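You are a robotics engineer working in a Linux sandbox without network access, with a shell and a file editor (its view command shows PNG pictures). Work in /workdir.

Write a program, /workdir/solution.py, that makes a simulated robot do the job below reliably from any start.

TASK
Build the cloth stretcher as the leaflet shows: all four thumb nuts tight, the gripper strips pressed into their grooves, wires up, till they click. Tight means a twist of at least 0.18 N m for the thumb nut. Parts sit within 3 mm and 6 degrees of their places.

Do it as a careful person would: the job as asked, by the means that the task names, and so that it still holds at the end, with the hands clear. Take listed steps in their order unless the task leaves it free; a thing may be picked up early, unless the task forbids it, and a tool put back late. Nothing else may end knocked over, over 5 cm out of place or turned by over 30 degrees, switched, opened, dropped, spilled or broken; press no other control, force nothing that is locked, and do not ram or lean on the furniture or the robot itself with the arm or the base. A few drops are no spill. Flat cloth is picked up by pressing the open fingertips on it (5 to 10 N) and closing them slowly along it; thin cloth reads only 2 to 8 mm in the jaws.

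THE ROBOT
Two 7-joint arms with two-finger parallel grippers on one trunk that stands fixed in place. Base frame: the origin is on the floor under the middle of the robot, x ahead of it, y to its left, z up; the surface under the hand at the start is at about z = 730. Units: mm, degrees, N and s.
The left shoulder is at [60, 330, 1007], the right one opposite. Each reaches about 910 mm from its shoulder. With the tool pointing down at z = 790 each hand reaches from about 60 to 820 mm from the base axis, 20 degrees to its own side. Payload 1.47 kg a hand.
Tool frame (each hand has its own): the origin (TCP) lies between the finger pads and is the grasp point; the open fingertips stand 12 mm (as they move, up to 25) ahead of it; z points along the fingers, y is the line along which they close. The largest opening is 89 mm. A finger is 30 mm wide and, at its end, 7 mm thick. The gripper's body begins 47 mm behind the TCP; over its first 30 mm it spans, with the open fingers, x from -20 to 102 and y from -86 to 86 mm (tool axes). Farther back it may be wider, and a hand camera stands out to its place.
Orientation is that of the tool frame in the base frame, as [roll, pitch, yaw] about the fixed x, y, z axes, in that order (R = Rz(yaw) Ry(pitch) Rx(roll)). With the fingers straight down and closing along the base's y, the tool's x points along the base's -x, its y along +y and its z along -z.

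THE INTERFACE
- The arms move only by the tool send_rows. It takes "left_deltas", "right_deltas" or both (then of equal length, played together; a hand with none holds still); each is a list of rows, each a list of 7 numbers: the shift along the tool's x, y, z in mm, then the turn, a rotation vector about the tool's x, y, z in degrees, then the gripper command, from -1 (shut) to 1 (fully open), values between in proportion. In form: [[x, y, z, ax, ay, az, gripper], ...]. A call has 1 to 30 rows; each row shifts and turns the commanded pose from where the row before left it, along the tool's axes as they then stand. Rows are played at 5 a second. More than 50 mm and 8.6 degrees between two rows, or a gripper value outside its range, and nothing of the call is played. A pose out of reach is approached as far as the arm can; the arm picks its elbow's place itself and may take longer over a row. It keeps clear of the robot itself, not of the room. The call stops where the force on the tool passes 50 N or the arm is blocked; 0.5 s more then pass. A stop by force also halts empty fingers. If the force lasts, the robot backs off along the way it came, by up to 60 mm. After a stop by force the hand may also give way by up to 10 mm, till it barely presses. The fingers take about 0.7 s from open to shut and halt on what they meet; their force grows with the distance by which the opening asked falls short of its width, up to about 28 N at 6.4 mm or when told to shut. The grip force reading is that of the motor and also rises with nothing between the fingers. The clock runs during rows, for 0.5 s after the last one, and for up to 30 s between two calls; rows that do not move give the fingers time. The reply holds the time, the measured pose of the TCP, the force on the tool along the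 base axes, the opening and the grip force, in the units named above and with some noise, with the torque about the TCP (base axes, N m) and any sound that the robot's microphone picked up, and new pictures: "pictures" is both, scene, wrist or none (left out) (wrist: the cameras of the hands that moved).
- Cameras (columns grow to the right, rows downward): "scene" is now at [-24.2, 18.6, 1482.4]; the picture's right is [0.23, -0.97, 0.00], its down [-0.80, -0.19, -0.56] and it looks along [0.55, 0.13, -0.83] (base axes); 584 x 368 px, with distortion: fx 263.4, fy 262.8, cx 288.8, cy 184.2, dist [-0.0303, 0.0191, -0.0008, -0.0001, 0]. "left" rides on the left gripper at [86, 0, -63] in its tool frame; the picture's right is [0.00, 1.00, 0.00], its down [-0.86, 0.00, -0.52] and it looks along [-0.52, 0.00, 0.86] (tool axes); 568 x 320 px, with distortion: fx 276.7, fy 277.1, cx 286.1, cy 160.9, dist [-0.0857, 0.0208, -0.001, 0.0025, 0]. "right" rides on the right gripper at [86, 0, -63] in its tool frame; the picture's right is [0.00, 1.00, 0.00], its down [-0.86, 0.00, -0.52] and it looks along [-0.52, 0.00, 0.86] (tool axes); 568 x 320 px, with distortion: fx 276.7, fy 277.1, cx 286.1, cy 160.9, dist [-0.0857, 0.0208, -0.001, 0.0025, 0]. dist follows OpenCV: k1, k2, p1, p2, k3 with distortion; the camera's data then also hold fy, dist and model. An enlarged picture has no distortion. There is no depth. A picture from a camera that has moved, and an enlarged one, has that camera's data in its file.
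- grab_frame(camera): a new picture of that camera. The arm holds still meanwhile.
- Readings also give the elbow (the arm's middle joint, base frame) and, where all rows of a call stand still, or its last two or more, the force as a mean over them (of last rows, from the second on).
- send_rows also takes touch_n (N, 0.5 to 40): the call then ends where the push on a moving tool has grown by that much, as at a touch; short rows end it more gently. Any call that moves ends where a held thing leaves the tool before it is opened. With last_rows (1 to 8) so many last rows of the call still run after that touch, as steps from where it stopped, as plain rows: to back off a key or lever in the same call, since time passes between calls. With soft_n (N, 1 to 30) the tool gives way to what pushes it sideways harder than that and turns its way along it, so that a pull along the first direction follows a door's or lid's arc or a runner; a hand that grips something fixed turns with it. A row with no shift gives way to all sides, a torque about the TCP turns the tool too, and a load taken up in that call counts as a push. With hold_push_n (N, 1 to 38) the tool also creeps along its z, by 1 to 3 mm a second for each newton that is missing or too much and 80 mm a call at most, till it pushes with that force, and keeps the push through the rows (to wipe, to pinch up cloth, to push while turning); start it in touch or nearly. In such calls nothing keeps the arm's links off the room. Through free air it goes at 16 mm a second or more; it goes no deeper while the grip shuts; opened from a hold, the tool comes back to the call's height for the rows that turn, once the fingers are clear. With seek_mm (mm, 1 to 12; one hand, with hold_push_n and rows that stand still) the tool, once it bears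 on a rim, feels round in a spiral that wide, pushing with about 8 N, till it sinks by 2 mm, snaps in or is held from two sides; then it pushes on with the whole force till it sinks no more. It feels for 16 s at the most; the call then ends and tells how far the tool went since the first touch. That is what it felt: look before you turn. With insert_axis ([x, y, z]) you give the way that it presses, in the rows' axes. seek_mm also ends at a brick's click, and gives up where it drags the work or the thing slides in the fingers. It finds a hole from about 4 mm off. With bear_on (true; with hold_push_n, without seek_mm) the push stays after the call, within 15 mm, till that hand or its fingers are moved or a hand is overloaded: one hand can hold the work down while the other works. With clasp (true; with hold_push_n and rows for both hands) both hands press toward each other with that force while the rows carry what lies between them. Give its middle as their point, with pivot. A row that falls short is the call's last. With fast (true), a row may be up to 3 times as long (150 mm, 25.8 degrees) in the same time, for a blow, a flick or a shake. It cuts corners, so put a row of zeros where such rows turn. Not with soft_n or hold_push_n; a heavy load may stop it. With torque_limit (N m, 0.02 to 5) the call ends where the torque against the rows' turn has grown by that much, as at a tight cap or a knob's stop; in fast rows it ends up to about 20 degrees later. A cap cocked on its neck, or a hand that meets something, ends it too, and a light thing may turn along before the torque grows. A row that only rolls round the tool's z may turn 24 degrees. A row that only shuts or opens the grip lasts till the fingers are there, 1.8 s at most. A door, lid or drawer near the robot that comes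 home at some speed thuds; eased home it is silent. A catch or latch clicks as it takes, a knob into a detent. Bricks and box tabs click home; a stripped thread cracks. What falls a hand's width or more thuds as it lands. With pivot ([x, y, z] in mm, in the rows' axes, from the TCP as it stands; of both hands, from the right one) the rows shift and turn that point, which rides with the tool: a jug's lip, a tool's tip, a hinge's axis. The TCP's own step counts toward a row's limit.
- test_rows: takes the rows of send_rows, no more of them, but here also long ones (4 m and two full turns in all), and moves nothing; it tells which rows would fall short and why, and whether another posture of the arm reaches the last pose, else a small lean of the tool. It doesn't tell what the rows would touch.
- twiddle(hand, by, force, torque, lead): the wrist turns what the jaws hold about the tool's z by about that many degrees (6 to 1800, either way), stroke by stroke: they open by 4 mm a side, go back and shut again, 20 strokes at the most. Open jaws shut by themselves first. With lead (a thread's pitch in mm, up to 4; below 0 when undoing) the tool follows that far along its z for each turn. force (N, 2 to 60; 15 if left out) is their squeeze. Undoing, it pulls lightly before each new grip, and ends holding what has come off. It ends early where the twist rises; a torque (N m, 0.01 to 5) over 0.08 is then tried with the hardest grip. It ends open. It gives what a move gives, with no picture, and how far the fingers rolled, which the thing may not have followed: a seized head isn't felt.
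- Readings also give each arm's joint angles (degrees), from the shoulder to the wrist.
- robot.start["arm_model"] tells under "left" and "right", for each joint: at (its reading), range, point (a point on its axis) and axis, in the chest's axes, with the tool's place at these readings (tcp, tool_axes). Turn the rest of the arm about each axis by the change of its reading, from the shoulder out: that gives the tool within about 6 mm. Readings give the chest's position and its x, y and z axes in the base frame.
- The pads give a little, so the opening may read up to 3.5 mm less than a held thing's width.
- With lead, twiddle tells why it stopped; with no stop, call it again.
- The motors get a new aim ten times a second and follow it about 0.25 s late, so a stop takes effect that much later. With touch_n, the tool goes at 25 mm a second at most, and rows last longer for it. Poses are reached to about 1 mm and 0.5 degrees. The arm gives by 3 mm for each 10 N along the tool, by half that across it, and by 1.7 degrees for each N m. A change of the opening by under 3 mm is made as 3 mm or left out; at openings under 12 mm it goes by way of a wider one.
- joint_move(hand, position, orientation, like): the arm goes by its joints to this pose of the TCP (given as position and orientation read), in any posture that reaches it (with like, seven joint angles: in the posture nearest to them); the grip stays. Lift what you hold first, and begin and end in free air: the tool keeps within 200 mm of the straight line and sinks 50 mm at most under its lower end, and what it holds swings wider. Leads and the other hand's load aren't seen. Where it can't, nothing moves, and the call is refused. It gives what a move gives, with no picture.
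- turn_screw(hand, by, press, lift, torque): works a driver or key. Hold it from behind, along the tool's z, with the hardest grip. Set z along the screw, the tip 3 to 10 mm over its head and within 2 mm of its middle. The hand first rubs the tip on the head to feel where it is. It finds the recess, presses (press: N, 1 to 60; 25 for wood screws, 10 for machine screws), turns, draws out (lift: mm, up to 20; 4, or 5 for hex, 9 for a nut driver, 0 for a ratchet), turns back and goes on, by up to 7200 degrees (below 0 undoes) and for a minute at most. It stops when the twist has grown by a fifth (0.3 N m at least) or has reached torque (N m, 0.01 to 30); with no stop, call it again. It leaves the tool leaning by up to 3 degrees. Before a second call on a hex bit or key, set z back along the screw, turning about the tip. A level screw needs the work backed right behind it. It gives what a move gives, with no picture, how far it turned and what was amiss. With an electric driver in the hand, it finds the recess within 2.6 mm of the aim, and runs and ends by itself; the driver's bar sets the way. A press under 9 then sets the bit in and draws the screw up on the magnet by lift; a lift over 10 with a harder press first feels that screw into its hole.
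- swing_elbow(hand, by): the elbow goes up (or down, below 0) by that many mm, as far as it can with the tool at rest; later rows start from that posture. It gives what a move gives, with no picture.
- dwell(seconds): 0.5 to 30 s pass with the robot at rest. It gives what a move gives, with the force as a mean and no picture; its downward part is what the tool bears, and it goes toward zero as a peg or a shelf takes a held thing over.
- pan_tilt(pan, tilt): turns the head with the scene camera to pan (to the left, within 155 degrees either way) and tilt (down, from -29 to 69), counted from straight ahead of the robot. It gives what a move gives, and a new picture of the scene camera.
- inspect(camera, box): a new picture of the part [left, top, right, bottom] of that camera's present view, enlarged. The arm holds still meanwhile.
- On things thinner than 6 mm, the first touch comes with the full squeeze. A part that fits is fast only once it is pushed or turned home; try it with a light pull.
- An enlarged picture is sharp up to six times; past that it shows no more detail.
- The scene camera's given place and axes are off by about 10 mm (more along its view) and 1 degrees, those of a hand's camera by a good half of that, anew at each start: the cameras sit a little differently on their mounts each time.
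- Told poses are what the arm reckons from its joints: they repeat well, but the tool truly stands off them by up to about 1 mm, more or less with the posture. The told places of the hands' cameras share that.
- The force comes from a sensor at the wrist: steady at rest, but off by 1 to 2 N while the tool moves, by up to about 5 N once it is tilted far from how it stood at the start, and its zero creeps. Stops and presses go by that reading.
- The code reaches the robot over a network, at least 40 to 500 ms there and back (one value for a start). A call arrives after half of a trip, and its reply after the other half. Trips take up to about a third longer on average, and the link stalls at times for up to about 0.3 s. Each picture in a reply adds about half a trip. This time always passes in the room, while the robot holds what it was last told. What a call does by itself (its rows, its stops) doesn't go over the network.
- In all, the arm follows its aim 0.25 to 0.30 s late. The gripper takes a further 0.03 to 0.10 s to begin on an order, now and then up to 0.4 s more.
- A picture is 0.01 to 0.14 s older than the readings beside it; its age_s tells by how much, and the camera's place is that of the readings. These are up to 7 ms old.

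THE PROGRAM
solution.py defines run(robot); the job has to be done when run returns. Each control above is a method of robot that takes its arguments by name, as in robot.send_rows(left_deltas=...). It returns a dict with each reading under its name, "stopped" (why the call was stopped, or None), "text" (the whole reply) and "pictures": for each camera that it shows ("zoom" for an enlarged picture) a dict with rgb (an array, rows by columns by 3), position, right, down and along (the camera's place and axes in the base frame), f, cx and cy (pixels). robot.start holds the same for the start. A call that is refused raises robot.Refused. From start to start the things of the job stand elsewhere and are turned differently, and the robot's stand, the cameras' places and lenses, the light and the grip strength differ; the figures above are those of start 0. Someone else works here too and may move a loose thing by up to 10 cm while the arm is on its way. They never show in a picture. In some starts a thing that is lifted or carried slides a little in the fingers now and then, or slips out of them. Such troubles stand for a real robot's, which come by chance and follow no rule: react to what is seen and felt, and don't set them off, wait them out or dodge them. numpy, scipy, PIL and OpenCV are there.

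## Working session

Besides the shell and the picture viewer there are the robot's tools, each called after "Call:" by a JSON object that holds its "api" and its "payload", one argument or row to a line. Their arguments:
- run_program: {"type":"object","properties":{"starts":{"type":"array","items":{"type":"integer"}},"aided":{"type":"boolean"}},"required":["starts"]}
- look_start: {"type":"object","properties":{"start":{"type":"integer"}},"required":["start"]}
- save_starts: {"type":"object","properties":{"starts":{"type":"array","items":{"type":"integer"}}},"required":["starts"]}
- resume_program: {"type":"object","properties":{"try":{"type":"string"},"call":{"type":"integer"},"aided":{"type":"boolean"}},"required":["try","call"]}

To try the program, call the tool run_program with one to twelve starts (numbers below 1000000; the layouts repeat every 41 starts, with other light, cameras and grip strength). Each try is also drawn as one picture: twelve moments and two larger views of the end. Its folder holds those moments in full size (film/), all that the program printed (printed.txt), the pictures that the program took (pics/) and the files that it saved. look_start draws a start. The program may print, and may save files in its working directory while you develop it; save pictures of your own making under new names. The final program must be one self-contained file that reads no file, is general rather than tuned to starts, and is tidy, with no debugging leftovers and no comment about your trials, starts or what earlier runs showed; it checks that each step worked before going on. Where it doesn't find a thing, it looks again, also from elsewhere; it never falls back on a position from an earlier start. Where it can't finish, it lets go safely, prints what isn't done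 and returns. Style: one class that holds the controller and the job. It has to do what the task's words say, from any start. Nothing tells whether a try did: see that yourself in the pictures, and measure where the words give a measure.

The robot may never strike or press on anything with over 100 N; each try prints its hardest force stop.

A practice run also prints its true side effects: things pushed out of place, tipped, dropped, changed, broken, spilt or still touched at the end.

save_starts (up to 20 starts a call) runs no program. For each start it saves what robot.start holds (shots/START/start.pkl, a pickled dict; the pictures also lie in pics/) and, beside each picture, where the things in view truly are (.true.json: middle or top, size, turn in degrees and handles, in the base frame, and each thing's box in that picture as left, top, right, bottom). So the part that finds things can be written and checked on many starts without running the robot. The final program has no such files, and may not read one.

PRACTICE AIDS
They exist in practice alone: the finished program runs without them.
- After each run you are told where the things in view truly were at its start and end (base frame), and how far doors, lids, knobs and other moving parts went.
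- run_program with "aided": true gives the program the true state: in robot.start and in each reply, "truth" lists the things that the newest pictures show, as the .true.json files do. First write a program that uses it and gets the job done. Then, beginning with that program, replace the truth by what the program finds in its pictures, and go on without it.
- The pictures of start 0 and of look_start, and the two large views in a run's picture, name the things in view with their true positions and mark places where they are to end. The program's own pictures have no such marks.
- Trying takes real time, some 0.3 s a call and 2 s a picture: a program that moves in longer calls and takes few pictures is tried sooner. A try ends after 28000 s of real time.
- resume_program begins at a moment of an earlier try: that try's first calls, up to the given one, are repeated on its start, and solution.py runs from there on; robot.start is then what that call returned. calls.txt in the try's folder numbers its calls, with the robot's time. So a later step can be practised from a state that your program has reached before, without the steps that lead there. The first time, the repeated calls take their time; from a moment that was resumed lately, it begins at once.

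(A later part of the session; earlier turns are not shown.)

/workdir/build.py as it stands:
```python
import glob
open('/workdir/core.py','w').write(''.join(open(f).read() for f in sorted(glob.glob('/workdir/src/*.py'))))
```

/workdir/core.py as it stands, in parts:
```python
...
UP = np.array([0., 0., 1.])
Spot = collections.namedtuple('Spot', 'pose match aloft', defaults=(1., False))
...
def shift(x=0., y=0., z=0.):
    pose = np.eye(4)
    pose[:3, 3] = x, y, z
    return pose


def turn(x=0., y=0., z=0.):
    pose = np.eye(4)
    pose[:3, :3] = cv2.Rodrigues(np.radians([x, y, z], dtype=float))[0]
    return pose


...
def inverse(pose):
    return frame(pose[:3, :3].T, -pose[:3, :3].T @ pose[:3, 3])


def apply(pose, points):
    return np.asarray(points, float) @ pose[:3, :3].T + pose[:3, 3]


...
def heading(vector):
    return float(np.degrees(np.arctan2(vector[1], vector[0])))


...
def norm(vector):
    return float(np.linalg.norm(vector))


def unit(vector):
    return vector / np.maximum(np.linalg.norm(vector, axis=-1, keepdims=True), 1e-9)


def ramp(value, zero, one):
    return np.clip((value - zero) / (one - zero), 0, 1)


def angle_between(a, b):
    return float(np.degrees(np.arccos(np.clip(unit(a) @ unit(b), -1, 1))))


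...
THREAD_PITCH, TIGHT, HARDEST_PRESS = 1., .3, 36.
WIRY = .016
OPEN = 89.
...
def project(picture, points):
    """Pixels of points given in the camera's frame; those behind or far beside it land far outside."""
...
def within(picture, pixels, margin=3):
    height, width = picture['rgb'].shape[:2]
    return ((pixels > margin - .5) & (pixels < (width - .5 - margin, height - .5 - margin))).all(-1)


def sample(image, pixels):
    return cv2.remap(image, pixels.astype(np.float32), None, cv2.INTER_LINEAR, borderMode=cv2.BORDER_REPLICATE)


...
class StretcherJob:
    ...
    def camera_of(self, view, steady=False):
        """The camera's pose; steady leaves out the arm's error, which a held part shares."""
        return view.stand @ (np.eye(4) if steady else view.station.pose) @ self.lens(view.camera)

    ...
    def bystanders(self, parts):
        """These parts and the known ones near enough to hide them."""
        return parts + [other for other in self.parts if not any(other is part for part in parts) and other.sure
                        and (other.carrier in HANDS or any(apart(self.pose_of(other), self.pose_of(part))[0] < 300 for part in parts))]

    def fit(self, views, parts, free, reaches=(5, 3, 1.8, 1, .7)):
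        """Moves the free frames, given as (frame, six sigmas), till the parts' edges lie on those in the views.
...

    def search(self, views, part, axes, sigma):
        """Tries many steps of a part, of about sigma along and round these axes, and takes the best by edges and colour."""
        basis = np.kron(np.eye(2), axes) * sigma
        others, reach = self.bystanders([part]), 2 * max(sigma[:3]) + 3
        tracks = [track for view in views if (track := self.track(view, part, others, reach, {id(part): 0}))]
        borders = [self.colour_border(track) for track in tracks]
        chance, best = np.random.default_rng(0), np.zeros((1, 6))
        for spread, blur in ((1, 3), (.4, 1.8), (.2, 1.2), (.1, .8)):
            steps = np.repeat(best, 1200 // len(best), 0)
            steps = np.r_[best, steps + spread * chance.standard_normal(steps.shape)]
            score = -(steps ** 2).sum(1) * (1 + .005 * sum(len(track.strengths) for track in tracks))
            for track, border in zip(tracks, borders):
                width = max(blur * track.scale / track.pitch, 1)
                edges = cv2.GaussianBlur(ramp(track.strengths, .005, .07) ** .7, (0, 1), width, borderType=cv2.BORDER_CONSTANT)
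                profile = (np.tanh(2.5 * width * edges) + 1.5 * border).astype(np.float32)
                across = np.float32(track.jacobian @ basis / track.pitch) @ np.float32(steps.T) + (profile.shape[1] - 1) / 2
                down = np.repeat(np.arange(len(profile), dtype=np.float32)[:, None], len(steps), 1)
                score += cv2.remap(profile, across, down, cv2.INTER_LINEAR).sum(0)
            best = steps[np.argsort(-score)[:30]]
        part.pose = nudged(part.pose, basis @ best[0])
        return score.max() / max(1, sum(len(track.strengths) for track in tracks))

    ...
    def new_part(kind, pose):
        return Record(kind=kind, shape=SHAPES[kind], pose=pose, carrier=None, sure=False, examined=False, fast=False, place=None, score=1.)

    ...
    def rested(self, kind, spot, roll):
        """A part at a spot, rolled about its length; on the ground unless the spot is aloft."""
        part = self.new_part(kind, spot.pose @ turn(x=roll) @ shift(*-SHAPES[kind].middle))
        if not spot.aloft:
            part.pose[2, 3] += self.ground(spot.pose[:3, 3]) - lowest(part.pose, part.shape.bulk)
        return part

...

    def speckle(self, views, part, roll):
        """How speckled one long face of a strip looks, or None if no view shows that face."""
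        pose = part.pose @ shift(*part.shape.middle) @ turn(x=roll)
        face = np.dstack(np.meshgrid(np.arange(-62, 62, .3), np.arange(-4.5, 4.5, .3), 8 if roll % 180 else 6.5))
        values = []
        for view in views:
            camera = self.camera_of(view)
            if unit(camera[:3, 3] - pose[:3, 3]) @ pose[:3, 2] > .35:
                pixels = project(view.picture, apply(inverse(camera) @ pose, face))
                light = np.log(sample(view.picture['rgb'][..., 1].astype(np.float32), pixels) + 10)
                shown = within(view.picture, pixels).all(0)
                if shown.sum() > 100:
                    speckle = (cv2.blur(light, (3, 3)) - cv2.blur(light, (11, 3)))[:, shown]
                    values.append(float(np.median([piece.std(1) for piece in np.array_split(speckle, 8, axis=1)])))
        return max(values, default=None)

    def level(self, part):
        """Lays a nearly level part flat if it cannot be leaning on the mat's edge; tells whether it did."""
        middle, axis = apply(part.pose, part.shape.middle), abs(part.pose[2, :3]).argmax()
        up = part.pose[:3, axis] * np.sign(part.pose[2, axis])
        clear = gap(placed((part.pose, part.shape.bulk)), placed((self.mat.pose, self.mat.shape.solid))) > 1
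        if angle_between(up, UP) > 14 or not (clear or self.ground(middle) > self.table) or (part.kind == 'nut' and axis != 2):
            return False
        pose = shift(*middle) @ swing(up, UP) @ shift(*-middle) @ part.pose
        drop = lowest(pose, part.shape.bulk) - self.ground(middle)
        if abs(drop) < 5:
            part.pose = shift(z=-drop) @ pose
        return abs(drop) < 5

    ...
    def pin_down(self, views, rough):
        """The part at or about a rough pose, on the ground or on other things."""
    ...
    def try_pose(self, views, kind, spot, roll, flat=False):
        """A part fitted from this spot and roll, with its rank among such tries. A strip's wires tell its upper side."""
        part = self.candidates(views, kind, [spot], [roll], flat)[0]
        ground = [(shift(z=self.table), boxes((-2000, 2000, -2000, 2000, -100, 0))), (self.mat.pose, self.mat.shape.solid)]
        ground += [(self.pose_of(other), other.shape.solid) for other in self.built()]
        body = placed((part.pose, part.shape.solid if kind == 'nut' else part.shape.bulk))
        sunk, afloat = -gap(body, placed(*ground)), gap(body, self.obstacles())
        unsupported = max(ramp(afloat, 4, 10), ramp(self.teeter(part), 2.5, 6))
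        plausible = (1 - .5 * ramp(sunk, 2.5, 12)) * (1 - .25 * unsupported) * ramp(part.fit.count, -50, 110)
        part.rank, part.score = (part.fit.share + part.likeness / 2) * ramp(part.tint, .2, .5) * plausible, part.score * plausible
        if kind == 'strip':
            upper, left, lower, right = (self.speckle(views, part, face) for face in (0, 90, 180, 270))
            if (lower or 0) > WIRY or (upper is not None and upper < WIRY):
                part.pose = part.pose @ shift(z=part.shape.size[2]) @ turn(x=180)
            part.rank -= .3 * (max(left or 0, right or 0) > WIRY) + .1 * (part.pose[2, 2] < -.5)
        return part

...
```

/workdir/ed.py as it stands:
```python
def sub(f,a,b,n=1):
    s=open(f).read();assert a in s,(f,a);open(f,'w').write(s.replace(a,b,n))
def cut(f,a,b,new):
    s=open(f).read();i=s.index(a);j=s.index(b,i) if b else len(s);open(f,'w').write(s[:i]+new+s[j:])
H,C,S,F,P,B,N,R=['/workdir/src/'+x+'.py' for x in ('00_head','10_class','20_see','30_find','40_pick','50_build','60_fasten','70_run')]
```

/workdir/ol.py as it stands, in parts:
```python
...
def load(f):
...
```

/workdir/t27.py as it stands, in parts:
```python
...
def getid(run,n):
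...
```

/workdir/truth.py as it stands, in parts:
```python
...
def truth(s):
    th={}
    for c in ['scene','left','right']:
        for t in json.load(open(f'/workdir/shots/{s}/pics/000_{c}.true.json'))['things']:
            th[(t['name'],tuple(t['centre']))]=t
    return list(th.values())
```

View /tmp/a.png

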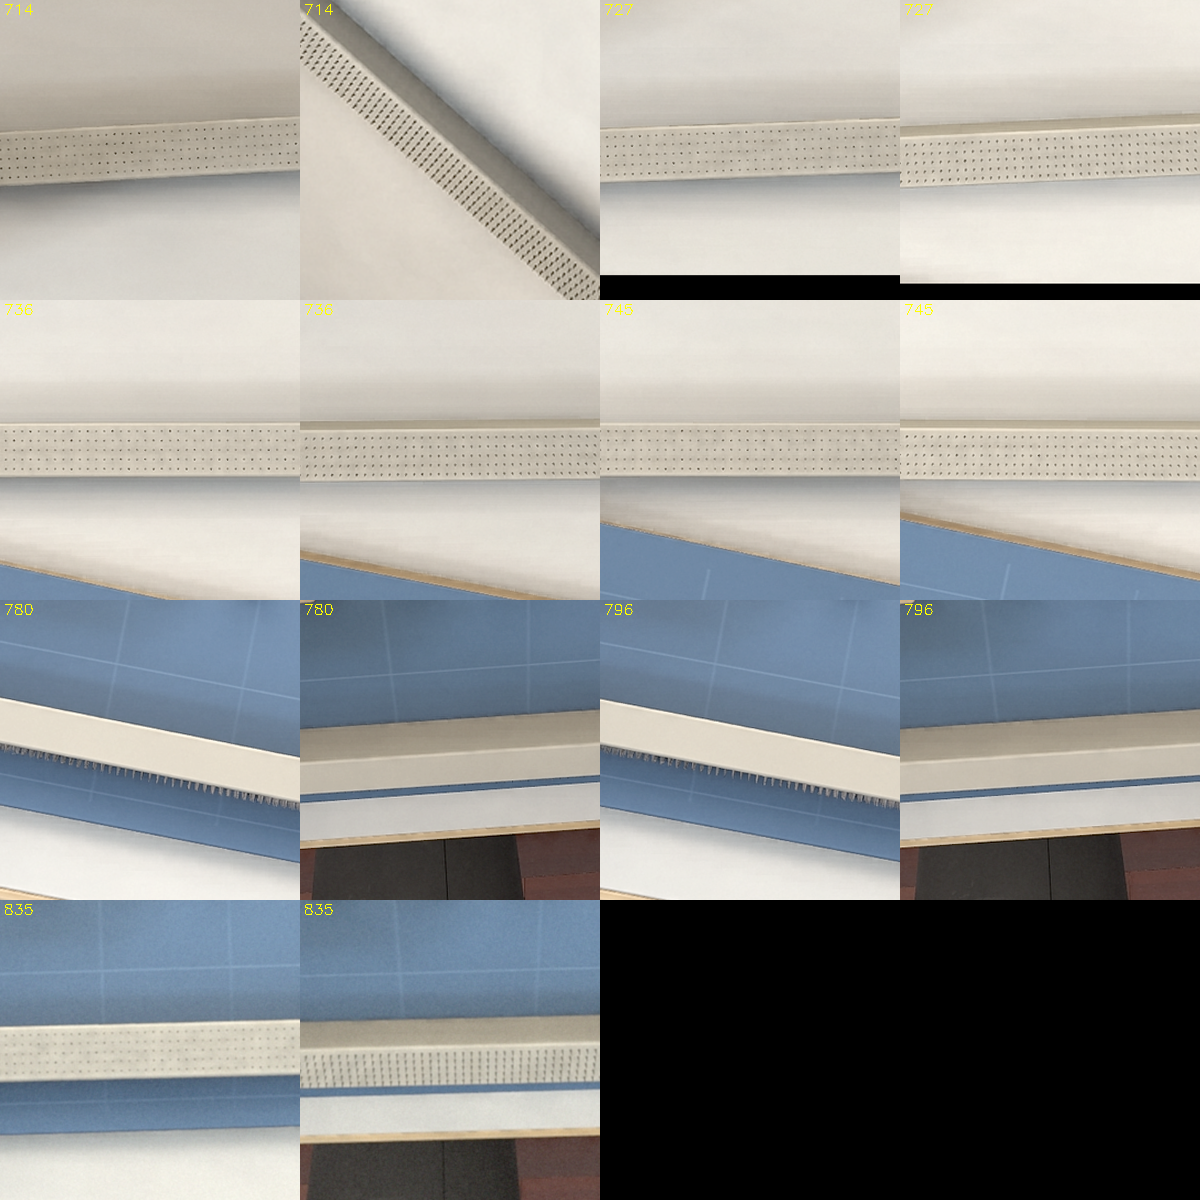

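```bash
cd /workdir && cat > t40.py <<'EOF'
from ol import *
import multiprocessing as mp,re
def faces(j,V,p):
    out=[]
    for roll in (0,90,180,270):
        pose=p.pose@shift(*p.shape.middle)@turn(x=roll)
        face=np.dstack(np.meshgrid(np.arange(-62,62,.3),np.arange(-4.5,4.5,.3),8 if roll%180 else 6.5))
        for v in V:
            cam=j.camera_of(v);c=unit(cam[:3,3]-pose[:3,3])@pose[:3,2]
            if c>.35:
                px=project(v.picture,apply(inverse(cam)@pose,face))
                light=np.log(sample(v.picture['rgb'][...,1].astype(np.float32),px)+10);shown=within(v.picture,px).all(0)
                if shown.sum()>100:
                    sp=(cv2.blur(light,(3,3))-cv2.blur(light,(11,3)))[:,shown]
                    s=float(np.median([q.std(1) for q in np.array_split(sp,8,axis=1)]))
                    out.append((roll,c,s,np.float16(light[:,shown]),norm(px[0,1]-px[0,0])/.3))
    return out
def one(a):
    f,pose=a
    j,V=load(f);j.note=lambda*a:0
    p=j.new_part('strip',shift(*pose[:3])@turn(*pose[3:]))
    return f,pose,faces(j,V,p)
if __name__=='__main__':
    cv2.setNumThreads(1);A=[]
    for d in sorted(glob.glob('runs/03[0-6]_*')):
        if not os.path.exists(d+'/log.txt'): continue
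        for l in open(d+'/log.txt'):
            m=re.match(r'(\d+) t\d+ identify \{kind=strip pose=\[([^\]]*)\].*share=(\S+)',l)
            if m and float(m[3])>.8 and os.path.exists(f:=f'{d}/st/{int(m[1]):04d}_id.pkl'): A.append((f,np.array(m[2].split(),float)))
    print(len(A))
    with mp.Pool(2) as P: R=P.map(one,A)
    pickle.dump(R,open('/tmp/faces.pkl','wb'))
    # mean spectrum of wiry faces
    S=0
    for f,pose,F in R:
        for roll,c,s,L,sc in F:
            if s>.03 and L.shape[1]>400:
                L=np.float32(L);L=L-cv2.blur(L,(21,1));S=S+(abs(np.fft.rfft(L*np.hanning(L.shape[1]),2048))**2).mean(0)/s**2
    fr=np.fft.rfftfreq(2048,.3);k=S.argmax();print('pitch',1/fr[k],[(round(1/fr[i],3),round(S[i]/S[k],2)) for i in range(k-6,k+7,2)])
EOF
export OMP_NUM_THREADS=1 OPENBLAS_NUM_THREADS=1; python t40.py
```

```text
111
pitch 2.409411764705882 [(np.float64(2.467), np.float64(0.2)), (np.float64(2.448), np.float64(0.54)), (np.float64(2.428), np.float64(0.9)), (np.float64(2.409), np.float64(1.0)), (np.float64(2.391), np.float64(0.75)), (np.float64(2.372), np.float64(0.37)), (np.float64(2.354), np.float64(0.12))]
```

```bash
cd /workdir && cat > t41.py <<'EOF'
import pickle,numpy as np,cv2
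np.set_printoptions(precision=2,suppress=True,linewidth=170)
R=pickle.load(open('/tmp/faces.pkl','rb'))
def ripple(L):
    L=np.float32(L);L=L-cv2.blur(L,(21,1))
    P=np.sqrt((abs(np.fft.rfft(L*np.hanning(L.shape[1]),2048))**2).mean(0));fr=np.fft.rfftfreq(2048,.3)
    pk=P[abs(fr*2.41-1)<.03].max();bg=np.median(P[abs(fr*2.41-1)<.3])
    return pk/bg,pk/L.shape[1]*4
rows=[]
for f,pose,F in R:
    for roll,c,s,L,sc in F: rows.append((roll,c,s,*ripple(L),sc,L.shape[1],f[5:]))
for name,sel in (('top',lambda r:r[0]==0),('other',lambda r:r[0]!=0)):
    X=[r for r in rows if sel(r)];print(name,len(X))
    X.sort(key=lambda r:r[3],reverse=name!='top')
    for r in X[:14]: print('  ',r[0],'cos %.2f sp %.3f ratio %.1f amp %.4f px/mm %.1f n %d'%r[1:7],r[7])
    print(np.percentile([r[3] for r in X],[5,25,50,75,95]))
EOF
python t41.py
```

```text
top 210
   0 cos 0.97 sp 0.014 ratio 4.6 amp 0.0154 px/mm 3.3 n 414 034_start46/st/0997_id.pkl
   0 cos 0.97 sp 0.014 ratio 4.6 amp 0.0148 px/mm 3.3 n 414 034_start46/st/1143_id.pkl
   0 cos 1.00 sp 0.011 ratio 4.7 amp 0.0243 px/mm 2.1 n 414 034_start49/st/0674_id.pkl
   0 cos 0.97 sp 0.014 ratio 4.8 amp 0.0151 px/mm 3.3 n 414 034_start46/st/1094_id.pkl
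   0 cos 0.97 sp 0.014 ratio 4.8 amp 0.0154 px/mm 3.3 n 414 034_start46/st/1244_id.pkl
   0 cos 0.97 sp 0.015 ratio 4.8 amp 0.0153 px/mm 3.3 n 414 034_start46/st/1192_id.pkl
   0 cos 0.97 sp 0.014 ratio 4.9 amp 0.0153 px/mm 3.3 n 414 034_start46/st/1147_id.pkl
   0 cos 0.97 sp 0.014 ratio 4.9 amp 0.0141 px/mm 3.3 n 414 034_start46/st/0948_id.pkl
   0 cos 0.97 sp 0.014 ratio 5.0 amp 0.0149 px/mm 3.3 n 414 034_start46/st/1196_id.pkl
   0 cos 0.97 sp 0.014 ratio 5.2 amp 0.0150 px/mm 3.3 n 414 034_start46/st/0944_id.pkl
   0 cos 0.97 sp 0.014 ratio 5.3 amp 0.0149 px/mm 3.3 n 414 034_start46/st/1098_id.pkl
   0 cos 0.74 sp 0.019 ratio 5.4 amp 0.0226 px/mm 3.5 n 414 034_start46/st/0948_id.pkl
   0 cos 0.76 sp 0.011 ratio 5.5 amp 0.0371 px/mm 3.1 n 414 034_start49/st/1096_id.pkl
   0 cos 0.97 sp 0.014 ratio 5.6 amp 0.0150 px/mm 3.3 n 414 034_start46/st/1248_id.pkl
[ 5.3  13.57 18.25 32.97 40.58]
other 118
   180 cos 0.97 sp 0.015 ratio 35.8 amp 0.0787 px/mm 3.1 n 414 036_start26/st/0736_id.pkl
   180 cos 0.97 sp 0.013 ratio 28.5 amp 0.0783 px/mm 3.1 n 414 036_start26/st/0745_id.pkl
   180 cos 1.00 sp 0.010 ratio 18.9 amp 0.0595 px/mm 3.1 n 414 036_start26/st/0736_id.pkl
   180 cos 1.00 sp 0.011 ratio 16.3 amp 0.0567 px/mm 3.1 n 414 036_start26/st/0745_id.pkl
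   270 cos 0.64 sp 0.010 ratio 8.4 amp 0.0370 px/mm 3.2 n 414 034_start49/st/1096_id.pkl
   270 cos 0.66 sp 0.004 ratio 4.7 amp 0.0058 px/mm 3.1 n 414 032_start41/st/0913_id.pkl
   270 cos 0.67 sp 0.008 ratio 2.8 amp 0.0065 px/mm 3.2 n 414 035_start27/st/0699_id.pkl
   270 cos 0.46 sp 0.005 ratio 2.3 amp 0.0034 px/mm 3.1 n 414 034_start49/st/1113_id.pkl
   270 cos 0.67 sp 0.010 ratio 2.3 amp 0.0066 px/mm 3.2 n 414 032_start41/st/0958_id.pkl
   90 cos 0.50 sp 0.004 ratio 1.8 amp 0.0041 px/mm 3.0 n 414 035_start24/st/0817_id.pkl
   270 cos 0.67 sp 0.007 ratio 1.7 amp 0.0029 px/mm 2.1 n 414 035_start26/st/0826_id.pkl
   270 cos 0.67 sp 0.008 ratio 1.7 amp 0.0030 px/mm 2.1 n 414 035_start26/st/0730_id.pkl
   270 cos 0.67 sp 0.010 ratio 1.6 amp 0.0049 px/mm 3.1 n 414 034_start49/st/1024_id.pkl
   270 cos 0.47 sp 0.009 ratio 1.6 amp 0.0040 px/mm 1.8 n 414 035_start22/st/0598_id.pkl
[0.88 1.01 1.11 1.29 3.09]
```

```bash
cd /workdir && cat > e21.py <<'EOF'
from ed import *
cut(F,'''    def speckle(self''','''    def level(self''','''    def wiriness(self, views, part, roll):
        """How far the wires' pitch stands out along one long face of a strip; 0 if no view shows that face."""
        pose = part.pose @ shift(*part.shape.middle) @ turn(x=roll)
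        face = np.dstack(np.meshgrid(np.arange(-62, 62, .3), np.arange(-4.5, 4.5, .3), 8 if roll % 180 else 6.5))
        detuning, values = abs(np.fft.rfftfreq(2048, .3) * WIRE_PITCH - 1), [0]
        for view in views:
            camera = self.camera_of(view)
            pixels = project(view.picture, apply(inverse(camera) @ pose, face))
            shown = within(view.picture, pixels).all(0)
            if unit(camera[:3, 3] - pose[:3, 3]) @ pose[:3, 2] > .35 and shown.sum() > 100:
                light = np.log(sample(view.picture['rgb'][..., 1].astype(np.float32), pixels[:, shown]) + 10)
                ripple = (light - cv2.blur(light, (21, 1))) * np.hanning(shown.sum())
                spectrum = np.linalg.norm(np.fft.rfft(ripple, 2048), axis=0) + 1e-3
                values.append(spectrum[detuning < .03].max() / np.median(spectrum[detuning < .3]))
        return max(values)

''')
cut(F,'''            upper, left, lower, right = (self.speckle''','''        return part

    def calibrate''','''            upper, left, lower, right = (self.wiriness(views, part, face) for face in (0, 90, 180, 270))
            if lower > WIRY or 0 < upper < WIRY:
                part.pose = part.pose @ shift(z=part.shape.size[2]) @ turn(x=180)
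            part.rank -= .3 * (max(left, right) > max(upper, lower, WIRY)) + .1 * (part.pose[2, 2] < -.5)
''')
sub(H,'WIRY = .016','WIRE_PITCH, WIRY = 2.41, 3.5')
EOF
python e21.py && python build.py && export OMP_NUM_THREADS=1 OPENBLAS_NUM_THREADS=1 && grep -n "identify.*strip" runs/035_start24/log.txt | cut -c1-170 | head -12; python t27.py 036_26:736 036_26:745 036_26:780 036_26:796 034_49:1096 032_41:913
```

```text
5:49 t72 identify {kind=strip pose=[ 303.05 -294.84  737.49   68.71   70.17   70.17] tint=1.00} {share=0.91 count=222} tilt 90.00
261:588 t1408 identify {kind=strip pose=[ 313.44 -294.57  741.8   -56.91  -57.69   74.95] tint=1.00} {share=0.71 count=214} tilt 74.14
274:616 t1464 identify {kind=strip pose=[ 590.13 -198.25  738.07    0.     -0.     -0.36] tint=1.00} {share=0.85 count=181} tilt 0.00
309:692 t1574 identify {kind=strip pose=[ 589.79 -248.19  738.19    0.     -0.     -0.37] tint=1.00} {share=0.81 count=182} tilt 0.00
338:752 t1660 identify {kind=strip pose=[ 524.97 -335.84  737.74    0.     -0.    116.98] tint=1.00} {share=0.89 count=202} tilt 0.00
363:817 t1766 identify {kind=strip pose=[609.36  91.02 831.75   1.26  -3.79  88.03] tint=0.98} {share=0.91 count=194} tilt 3.62
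378:838 t1808 identify {kind=strip pose=[ 351.17 -132.7   737.39    0.      0.     89.56] tint=1.00} {share=0.96 count=202} tilt 0.00
400:886 t1877 identify {kind=strip pose=[ 323.55 -274.88  754.4    98.98   98.26   44.28] tint=0.69} {share=0.64 count=201} tilt 131.64
404:915 t1932 identify {kind=strip pose=[323.45  59.95 745.64 -90.24 -89.7   52.86] tint=0.66} {share=0.54 count=201} tilt 118.97
406:934 t1988 identify {kind=strip pose=[679.23 102.82 745.77  80.46  80.21  61.01] tint=0.85} {share=0.54 count=208} tilt 105.32
426:1088 t2341 identify {kind=strip pose=[759.27 212.64 785.17   5.75  -5.33  76.14] tint=0.81} {share=0.55 count=150} tilt 7.27
428:1105 t2392 identify {kind=strip pose=[678.85  84.65 744.79  80.92  80.21  61.05] tint=0.85} {share=0.55 count=209} tilt 105.58
036_start26 736 strip [ 769.7  -183.03  729.8     0.      0.    102.  ] sh0.98 ti1.00 n179 rk1.47 0s
036_start26 745 strip [ 757.5  -185.16  729.83    0.      0.    101.67] sh0.99 ti1.00 n202 rk1.40 0s
036_start26 780 strip [409.52 -36.57 746.17  69.02 -69.69 -69.69] sh0.93 ti0.91 n179 rk1.88 0s
036_start26 796 strip [409.38 -36.53 745.97 -69.55 -68.87  68.87] sh0.96 ti0.89 n206 rk1.91 0s
034_start49 1096 strip [ 213.28 -219.96  733.36   30.55   32.47   86.57] sh0.83 ti0.99 n202 rk1.60 11s
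032_start41 913 strip [ 640.95 -148.96  738.22    0.      0.      0.  ] sh0.92 ti0.93 n181 rk1.89 0s
```

```bash
cd /workdir && export OMP_NUM_THREADS=1 OPENBLAS_NUM_THREADS=1 && python t27.py 035_24:49 035_24:588 035_24:817 035_24:886 035_24:915 035_24:934
```

```text
035_start24 49 strip [ 303.05 -294.84  737.49   68.71   70.17   70.17] sh0.91 ti1.00 n222 rk1.26 10s
035_start24 588 strip [ 316.67 -294.88  737.83  -68.67  -70.23   70.23] sh0.78 ti1.00 n222 rk1.30 10s
035_start24 817 strip [609.36  91.02 831.75   1.26  -3.79  88.03] sh0.91 ti0.98 n194 rk1.91 13s
035_start24 886 strip [ 323.55 -274.88  754.4    98.98   98.26   44.28] sh0.64 ti0.69 n201 rk0.99 10s
035_start24 915 strip [322.62  66.74 747.21 -88.57 -90.88  51.88] sh0.57 ti0.67 n203 rk1.06 13s
035_start24 934 strip [679.23 102.82 745.77  80.46  80.21  61.01] sh0.54 ti0.85 n208 rk1.07 12s
```

View /tmp/a.png

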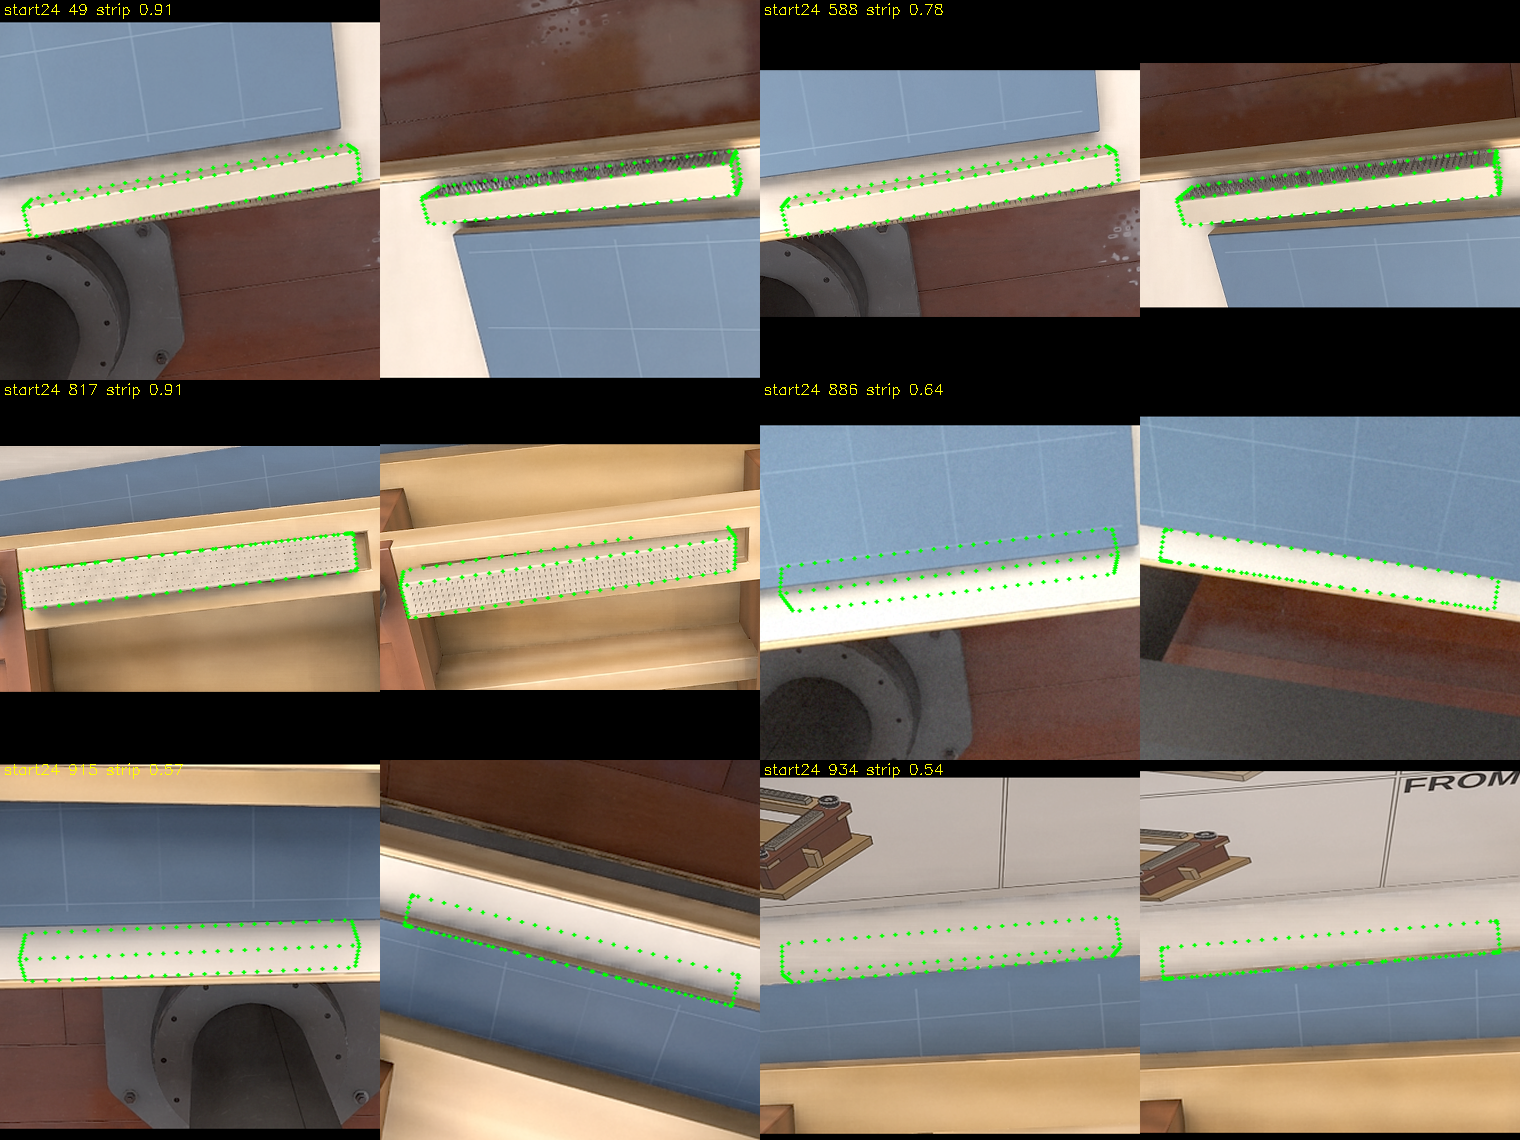

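```bash
cd /workdir && cat > t42.py <<'EOF'
from t27 import *
for run,n in (('035_start24',49),('035_start24',588),('036_start26',780)):
    j,V,rough=getid(run,n);p=j.pin_down(V,rough)
    print(n,fmt(p.pose))
    for v in V:
        c=j.camera_of(v)[:3,3]
        print([(round(j.wiriness([v],p,r),1),round(float(unit(c-p.pose[:3,3])@(p.pose@turn(x=r))[:3,2]),2)) for r in (0,90,180,270)])
EOF
python t42.py
```

```text
49 [ 303.05 -294.84  737.49   68.71   70.17   70.17]
[(0, 0.24), (0, -0.97), (0, -0.24), (np.float64(1.0), 0.97)]
[(0, -0.25), (0, -0.88), (0, 0.25), (np.float64(1.4), 0.88)]
588 [ 316.67 -294.88  737.83  -68.67  -70.23   70.23]
[(0, -0.21), (np.float64(0.9), 0.98), (0, 0.21), (0, -0.98)]
[(0, 0.35), (np.float64(1.1), 0.87), (0, -0.35), (0, -0.87)]
780 [409.52 -36.57 746.17  69.02 -69.69 -69.69]
[(0, 0.03), (0, -1.0), (0, -0.03), (np.float64(1.2), 1.0)]
[(0, -0.65), (0, -0.76), (np.float64(1.1), 0.65), (np.float64(1.1), 0.76)]
```

```bash
cd /workdir && python - <<'EOF'
from ed import *
sub(F,'@ pose[:3, 2] > .35 and shown','@ pose[:3, 2] > .2 and shown')
EOF
python build.py && python t42.py && cat > t43.py <<'EOF'
"""re-identify all logged parts, compare with the logged pose"""
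from t27 import *
def one(a):
    run,n,kind,pose,sh=a
    try: j,V,rough=getid(run,n)
    except Exception as e: return None
    p=j.pin_down(V,rough);old=shift(*pose[:3])@turn(*pose[3:])
    d=norm(apply(p.pose,p.shape.middle)-apply(old,p.shape.middle));a=angle_between(p.pose[:3,2],old[:3,2])
    return run,n,kind,d,a,sh,p.fit.share,p.rank,angle_between(p.pose[:3,2],UP),angle_between(old[:3,2],UP)
if __name__=='__main__':
    cv2.setNumThreads(1);A=[]
    for d in sorted(glob.glob('runs/03[45]_*')):
        for l in open(d+'/log.txt'):
            m=re.match(r'(\d+) t\d+ identify \{kind=(.*) pose=\[([^\]]*)\].*share=(\S+).*tilt (\S+)',l)
            if m and float(m[4])>.7 and m[2]!='nut' and (m[2]=='strip' or float(m[5])>1) and os.path.exists(f'{d}/st/{int(m[1]):04d}_id.pkl'): A.append((d[5:],int(m[1]),m[2],np.array(m[3].split(),float),float(m[4])))
    print(len(A))
    with mp.Pool(2) as P:
        for r in P.imap(one,A):
            if r and (r[3]>1 or r[4]>3 or r[6]+r[7]/2<1.45): print(fmt(r),flush=True)
EOF
export OMP_NUM_THREADS=1 OPENBLAS_NUM_THREADS=1; timeout 560 python t43.py
```

```text
49 [ 316.05 -294.56  737.49  -68.71  -70.17   70.17]
[(0, -0.2), (np.float64(1.0), 0.98), (np.float64(1.2), 0.2), (0, -0.98)]
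[(np.float64(3.0), 0.29), (np.float64(1.4), 0.87), (0, -0.29), (0, -0.87)]
588 [ 315.99 -294.98  737.57  -68.7   -70.17   70.17]
[(0, -0.22), (np.float64(0.9), 0.98), (np.float64(0.9), 0.22), (0, -0.98)]
[(np.float64(4.8), 0.35), (np.float64(1.0), 0.88), (0, -0.35), (0, -0.88)]
780 [409.52 -36.57 746.17  69.02 -69.69 -69.69]
[(0, 0.03), (0, -1.0), (0, -0.03), (np.float64(1.2), 1.0)]
[(0, -0.65), (0, -0.76), (np.float64(1.1), 0.65), (np.float64(1.1), 0.76)]
153
(034_start49 674 strip 6.32 48.76 0.83 0.79 1.58 41.39 7.37)
(034_start49 678 strip 2.27 89.17 0.78 0.80 1.60 91.67 2.95)
(034_start49 839 strip 2.09 89.20 0.77 0.80 1.59 91.42 2.77)
(034_start51 329 cross rail 0.01 0.00 0.86 0.86 1.03 5.79 5.79)
(034_start60 297 strip 0.01 0.00 0.80 0.80 1.27 66.49 66.49)
(035_start24 49 strip 0.00 179.99 0.91 0.90 1.26 90.00 90.00)
(035_start24 588 strip 6.46 15.93 0.71 0.71 1.30 90.00 74.14)
(035_start27 515 strip 0.01 0.00 0.74 0.74 1.39 3.95 3.95)
(035_start27 793 strip 4.70 90.00 0.72 0.73 1.26 90.00 0.00)
```

```bash
cd /workdir && export OMP_NUM_THREADS=1 OPENBLAS_NUM_THREADS=1 && python t27.py 034_49:674 034_49:678 034_49:839 035_27:793 034_51:329 035_27:515
```

```text
034_start49 674 strip [ 213.04 -220.87  733.31   32.39   32.39   85.85] sh0.79 ti1.00 n201 rk1.58 11s
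034_start49 678 strip [ 227.74 -223.88  747.78  -71.83  -69.66   69.82] sh0.80 ti0.96 n200 rk1.60 11s
034_start49 839 strip [ 227.94 -224.07  747.76  -71.58  -69.52   69.85] sh0.80 ti0.97 n200 rk1.59 10s
035_start27 793 strip [235.72   4.56 738.01 -70.42 -67.47  67.47] sh0.73 ti0.63 n133 rk1.26 12s
034_start51 329 cross rail [798.33 428.37 735.35   5.77   3.63 111.36] sh0.86 ti1.00 n675 rk1.03 0s
035_start27 515 strip [311.6   54.11 739.13   4.19  -0.82 -77.11] sh0.74 ti0.99 n202 rk1.39 12s
```

View /tmp/a.png

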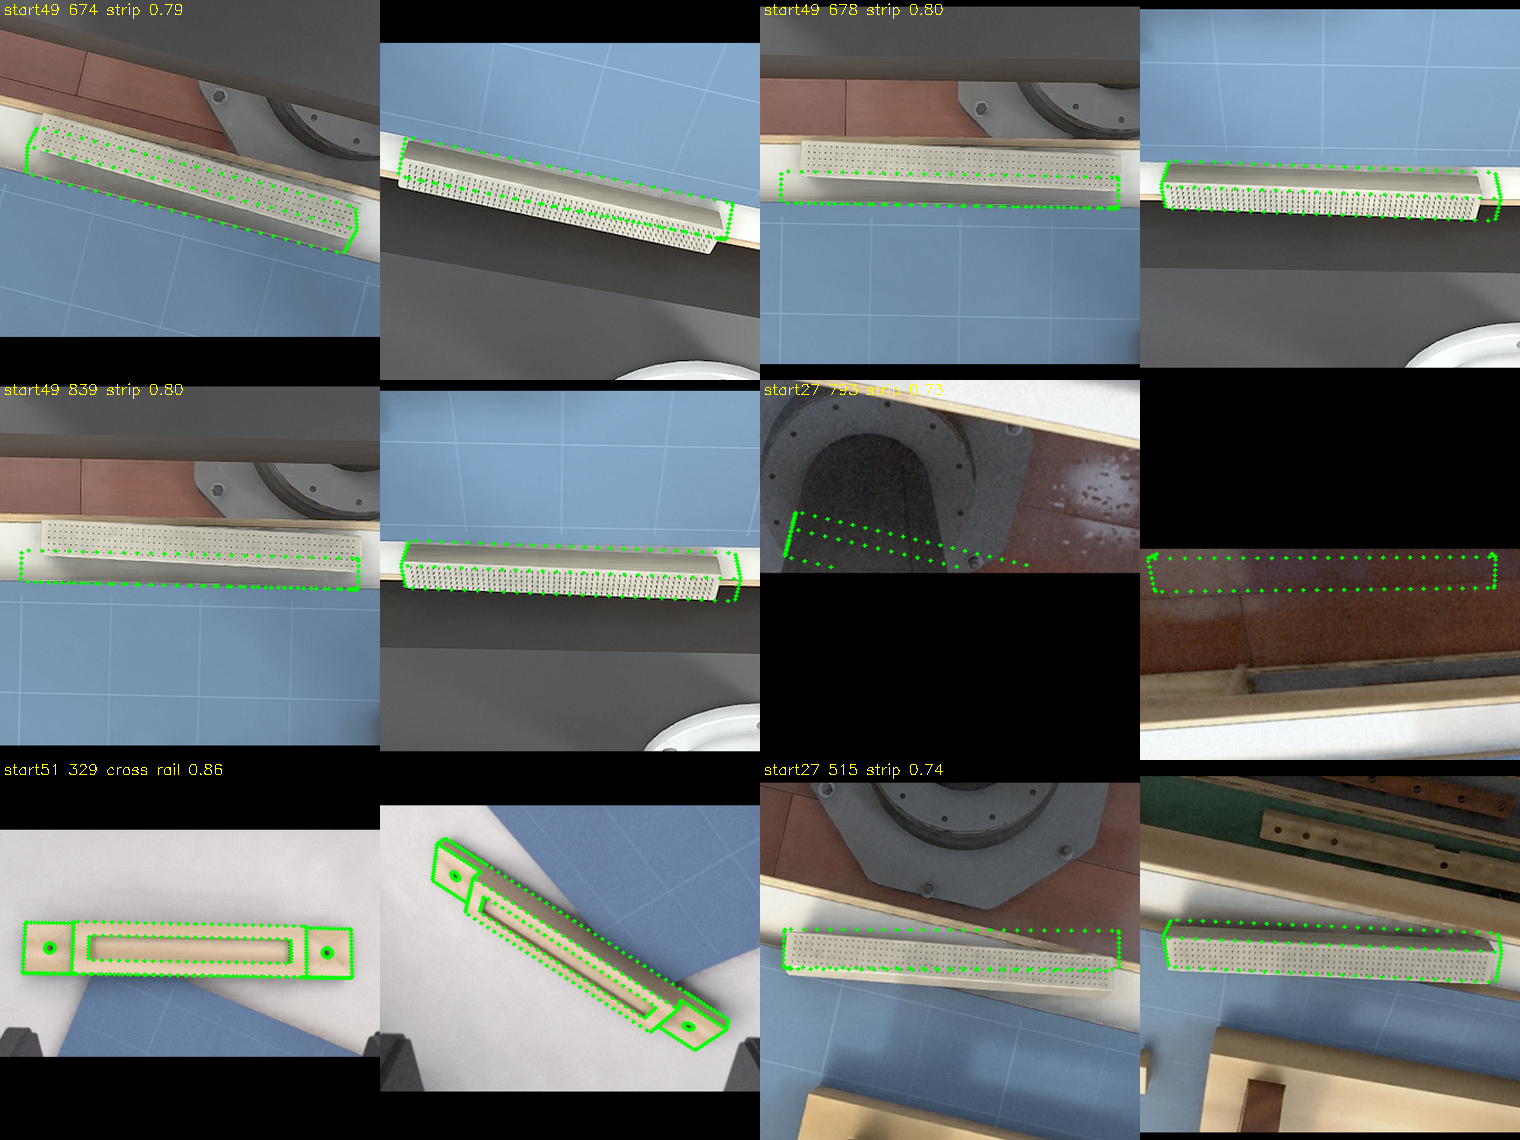

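```bash
cd /workdir && cat truth.py | head -30; python - <<'EOF'
from truth import truth
for s in (8,27,24):
    print(s,[t for t in truth(s) if 'strip' in str(t)])
EOF
```

```text
import json
def truth(s):
    th={}
    for c in ['scene','left','right']:
        for t in json.load(open(f'/workdir/shots/{s}/pics/000_{c}.true.json'))['things']:
            th[(t['name'],tuple(t['centre']))]=t
    return list(th.values())
8 [{'name': 'gripper strip', 'centre': [490.0, -298.0, 746.0], 'size': [140.0, 16.0, 16.0], 'yaw': 0.0, 'tilt': 0, 'foot_top_z': [738.0, 753.0], 'box': [255, 74, 272, 175]}, {'name': 'gripper strip', 'centre': [455.0, -345.0, 746.0], 'size': [140.0, 16.0, 16.0], 'yaw': 168.0, 'tilt': 0, 'foot_top_z': [738.0, 753.0], 'box': [214, 45, 241, 155]}, {'name': 'gripper strip', 'centre': [210.0, -221.0, 738.0], 'size': [140.0, 16.0, 16.0], 'yaw': 88.0, 'tilt': 0, 'foot_top_z': [730.0, 746.0]}, {'name': 'gripper strip', 'centre': [390.0, -482.0, 743.0], 'size': [140.0, 16.0, 16.0], 'yaw': 157.0, 'tilt': 8, 'foot_top_z': [730.0, 755.0], 'box': [97, -8, 124, 108]}]Traceback (most recent call last):
  File "<stdin>", line 3, in <module>
  File "/workdir/truth.py", line 5, in truth
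    for t in json.load(open(f'/workdir/shots/{s}/pics/000_{c}.true.json'))['things']:
                       ~~~~^^^^^^^^^^^^^^^^^^^^^^^^^^^^^^^^^^^^^^^^^^^^^^
FileNotFoundError: [Errno 2] No such file or directory: '/workdir/shots/27/pics/000_scene.true.json'
```

Call:
{"api": "save_starts", "payload": {
  "starts": [20,21,22,23,24,25,26,27,28,29]
}}

```text
shots/20: start.pkl, pics/000_scene.true.json, pics/000_right.true.json, pics/000_left.true.json
shots/21: start.pkl, pics/000_scene.true.json, pics/000_right.true.json, pics/000_left.true.json
shots/22: start.pkl, pics/000_scene.true.json, pics/000_right.true.json, pics/000_left.true.json
shots/23: start.pkl, pics/000_scene.true.json, pics/000_right.true.json, pics/000_left.true.json
shots/24: start.pkl, pics/000_scene.true.json, pics/000_right.true.json, pics/000_left.true.json
shots/25: start.pkl, pics/000_scene.true.json, pics/000_right.true.json, pics/000_left.true.json
shots/26: start.pkl, pics/000_scene.true.json, pics/000_right.true.json, pics/000_left.true.json
shots/27: start.pkl, pics/000_scene.true.json, pics/000_right.true.json, pics/000_left.true.json
shots/28: start.pkl, pics/000_scene.true.json, pics/000_right.true.json, pics/000_left.true.json
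shots/29: start.pkl, pics/000_scene.true.json, pics/000_right.true.json, pics/000_left.true.json
```

```bash
cd /workdir && cat > t44.py <<'EOF'
from t27 import *
j,V,rough=getid('034_start49',674)
print(fmt(rough.pose),j.table)
for n in (674,678,839):
  j,V,rough=getid('034_start49',n)
  for dy in (-1.5,0,1.5):
    p=j.try_pose(V,'strip',Spot(shift(210,-221,736)@turn(z=88)@shift(0,dy)),0,True);print(n,fmt(p.pose),fmt(p.fit),fmt(p.likeness),fmt(p.rank),fmt(p.tint))
  p=j.try_pose(V,'strip',Spot(shift(210,-221,736)@turn(z=88)),0);print(n,'free',fmt(p.pose),fmt(p.fit),fmt(p.likeness),fmt(p.rank),fmt(p.tint))
  p=j.pin_down(V,rough);print(n,'found',fmt(p.pose),fmt(p.fit),fmt(p.likeness),fmt(p.rank),fmt(p.tint))
EOF
python t44.py
```

```text
[ 206.76 -231.61  733.47  -18.4   -27.93   99.96] 729.7112963403971
674 [ 210.62 -220.16  729.8     0.02   -0.01   88.28] {share=0.97 count=204} 1.14 1.54 1.00
674 [ 210.6  -220.16  729.78   -0.01   -0.01   88.29] {share=0.97 count=204} 1.17 1.56 1.00
674 [ 209.63 -220.36  729.15   -0.     -0.02   87.85] {share=0.81 count=204} 1.02 1.32 0.99
674 free [ 210.65 -220.14  729.8    -0.08   -0.18   88.26] {share=0.97 count=204} 1.14 1.54 1.00
674 found [ 213.04 -220.87  733.31   32.39   32.39   85.85] {share=0.79 count=201} 1.59 1.58 1.00
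678 [ 210.37 -220.43  729.9     0.02   -0.     88.28] {share=0.98 count=198} 1.02 1.49 1.00
678 [ 210.33 -220.4   729.84    0.01    0.02   88.29] {share=0.98 count=198} 1.06 1.51 1.00
678 [ 209.21 -220.3   728.94   -0.02    0.     88.65] {share=0.88 count=198} 1.01 1.39 1.00
678 free [ 219.4  -223.16  737.14   -2.46   -3.66   89.34] {share=0.71 count=202} 1.30 1.36 1.00
678 found [ 227.74 -223.88  747.78  -71.83  -69.66   69.82] {share=0.80 count=200} 1.58 1.60 0.96
839 [ 210.47 -220.66  729.68   -0.     -0.01   88.32] {share=0.96 count=199} 1.01 1.47 1.00
839 [ 210.43 -220.37  729.6     0.01   -0.02   88.29] {share=0.97 count=199} 1.04 1.48 1.00
839 [ 209.4  -220.39  728.98   -0.01    0.02   88.85] {share=0.90 count=199} 0.98 1.39 1.00
839 free [ 219.17 -223.65  737.     -0.3    -0.78   89.97] {share=0.69 count=200} 1.37 1.37 1.00
839 found [ 227.94 -224.07  747.76  -71.58  -69.52   69.85] {share=0.80 count=200} 1.59 1.59 0.97
```

```bash
cd /workdir && python - <<'EOF'
from ed import *
sub(S,'def search(self, views, part, axes, sigma):','def search(self, views, part, axes, sigma, colour_weight=1.5):')
sub(S,'+ 1.5 * border)','+ colour_weight * border)')
EOF
python build.py && cat > t45.py <<'EOF'
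"""pool of strip candidates with features"""
from t27 import *
from truth import truth
def cover(j,V,p):
    best=0
    for roll in (0,180):
      pose=p.pose@shift(*p.shape.middle)@turn(x=roll)
      x=np.arange(-69,69,.3);face=np.dstack(np.meshgrid(x,np.arange(-7.2,7.2,.3),8))
      vals=[]
      for v in V:
        cam=j.camera_of(v)
        if unit(cam[:3,3]-pose[:3,3])@pose[:3,2]>.2:
            px=project(v.picture,apply(inverse(cam)@pose,face))
            L=np.log(sample(v.picture['rgb'][...,1].astype(np.float32),px)+10);L=L-cv2.blur(L,(8,1))
            def amp(pitch):
                w=2*np.pi*x/pitch;a=np.hypot(*[cv2.blur(L*f(w),(40,1)) for f in (np.sin,np.cos)]);return np.sqrt(cv2.blur(a*a,(1,10)))
            a,b=amp(2.41),(amp(1.7)+amp(4))/2
            vals.append(float(ramp(a/(b+1e-4),1.3,2.2)[within(v.picture,px)].mean()) if within(v.picture,px).any() else 0)
      if vals: best=max(best,np.mean(vals))
    return best
def one(a):
    run,n=a
    try: j,V,rough=getid(run,n)
    except Exception as e: return None
    if rough.kind!='strip': return None
    pool=[];orig=j.try_pose
    def tp(*a,**k):
        p=orig(*a,**k);pool.append(Record(**vars(p),src='old'));return p
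    j.try_pose=tp;fin=j.pin_down(V,rough);j.try_pose=orig
    for v in V: v.station.pose=np.eye(4)
    mid=apply(rough.pose,rough.shape.middle);seeds=[]
    for src,p0 in (('rough',rough),('fin',fin)):
        spot=shift(*apply(p0.pose,p0.shape.middle))@turn(z=heading(p0.pose[:3,0]))
        for roll in (0,90):
          for y in (0,-10,10):
            p=j.rested('strip',Spot(spot@shift(0,y)),roll);j.search(V,p,spot[:3,:3],(11,5,.3,.05,.05,3),0)
            q=orig(V,'strip',Spot(shift(*apply(p.pose,p.shape.middle))@turn(z=heading(p.pose[:3,0]))),roll,True);q.src='flat_'+src;pool.append(q)
    T=[t for t in truth(int(run.split('start')[1])%41) if t['name']=='gripper strip' and norm(np.subtract(t['centre'],mid))<40]
    pool.sort(key=lambda p:-p.fit.share);out=[]
    for p in pool:
        if p.fit.share>pool[0].fit.share-.3: out.append(dict(src=p.src,pose=p.pose,share=p.fit.share,like=p.likeness,tint=p.tint,rank=p.rank,count=p.fit.count,cover=cover(j,V,p)))
    return run,n,fin.pose,fin.fit.share,T,out
if __name__=='__main__':
    cv2.setNumThreads(1);A=[]
    for d in sorted(glob.glob('runs/03[1-5]_*')):
        seen=[]
        for l in open(d+'/log.txt'):
            m=re.match(r'(\d+) t\d+ identify \{kind=strip pose=\[([^\]]*)\].*share=(\S+).*tilt (\S+)',l)
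            if m and float(m[3])>.6 and os.path.exists(f'{d}/st/{int(m[1]):04d}_id.pkl'):
                q=np.array(m[2].split(),float)
                if sum(norm(q[:3]-s[:3])<25 for s in seen)<2 and (abs(q[2]-738)>2 or float(m[4])>1 or float(m[3])<.86): A.append((d[5:],int(m[1])));seen.append(q)
    print(len(A),flush=True)
    with mp.Pool(2) as P: R=[r for r in P.imap(one,A) if r]
    pickle.dump(R,open('/tmp/pool.pkl','wb'))
EOF
export OMP_NUM_THREADS=1 OPENBLAS_NUM_THREADS=1; time python t45.py
```

```text
53/workdir/t45.py:16: RuntimeWarning: invalid value encountered in sqrt
  w=2*np.pi*x/pitch;a=np.hypot(*[cv2.blur(L*f(w),(40,1)) for f in (np.sin,np.cos)]);return np.sqrt(cv2.blur(a*a,(1,10)))
/workdir/t45.py:16: RuntimeWarning: invalid value encountered in sqrt
  w=2*np.pi*x/pitch;a=np.hypot(*[cv2.blur(L*f(w),(40,1)) for f in (np.sin,np.cos)]);return np.sqrt(cv2.blur(a*a,(1,10)))

real	2m49.518s
user	5m20.722s
sys	0m4.411s
```

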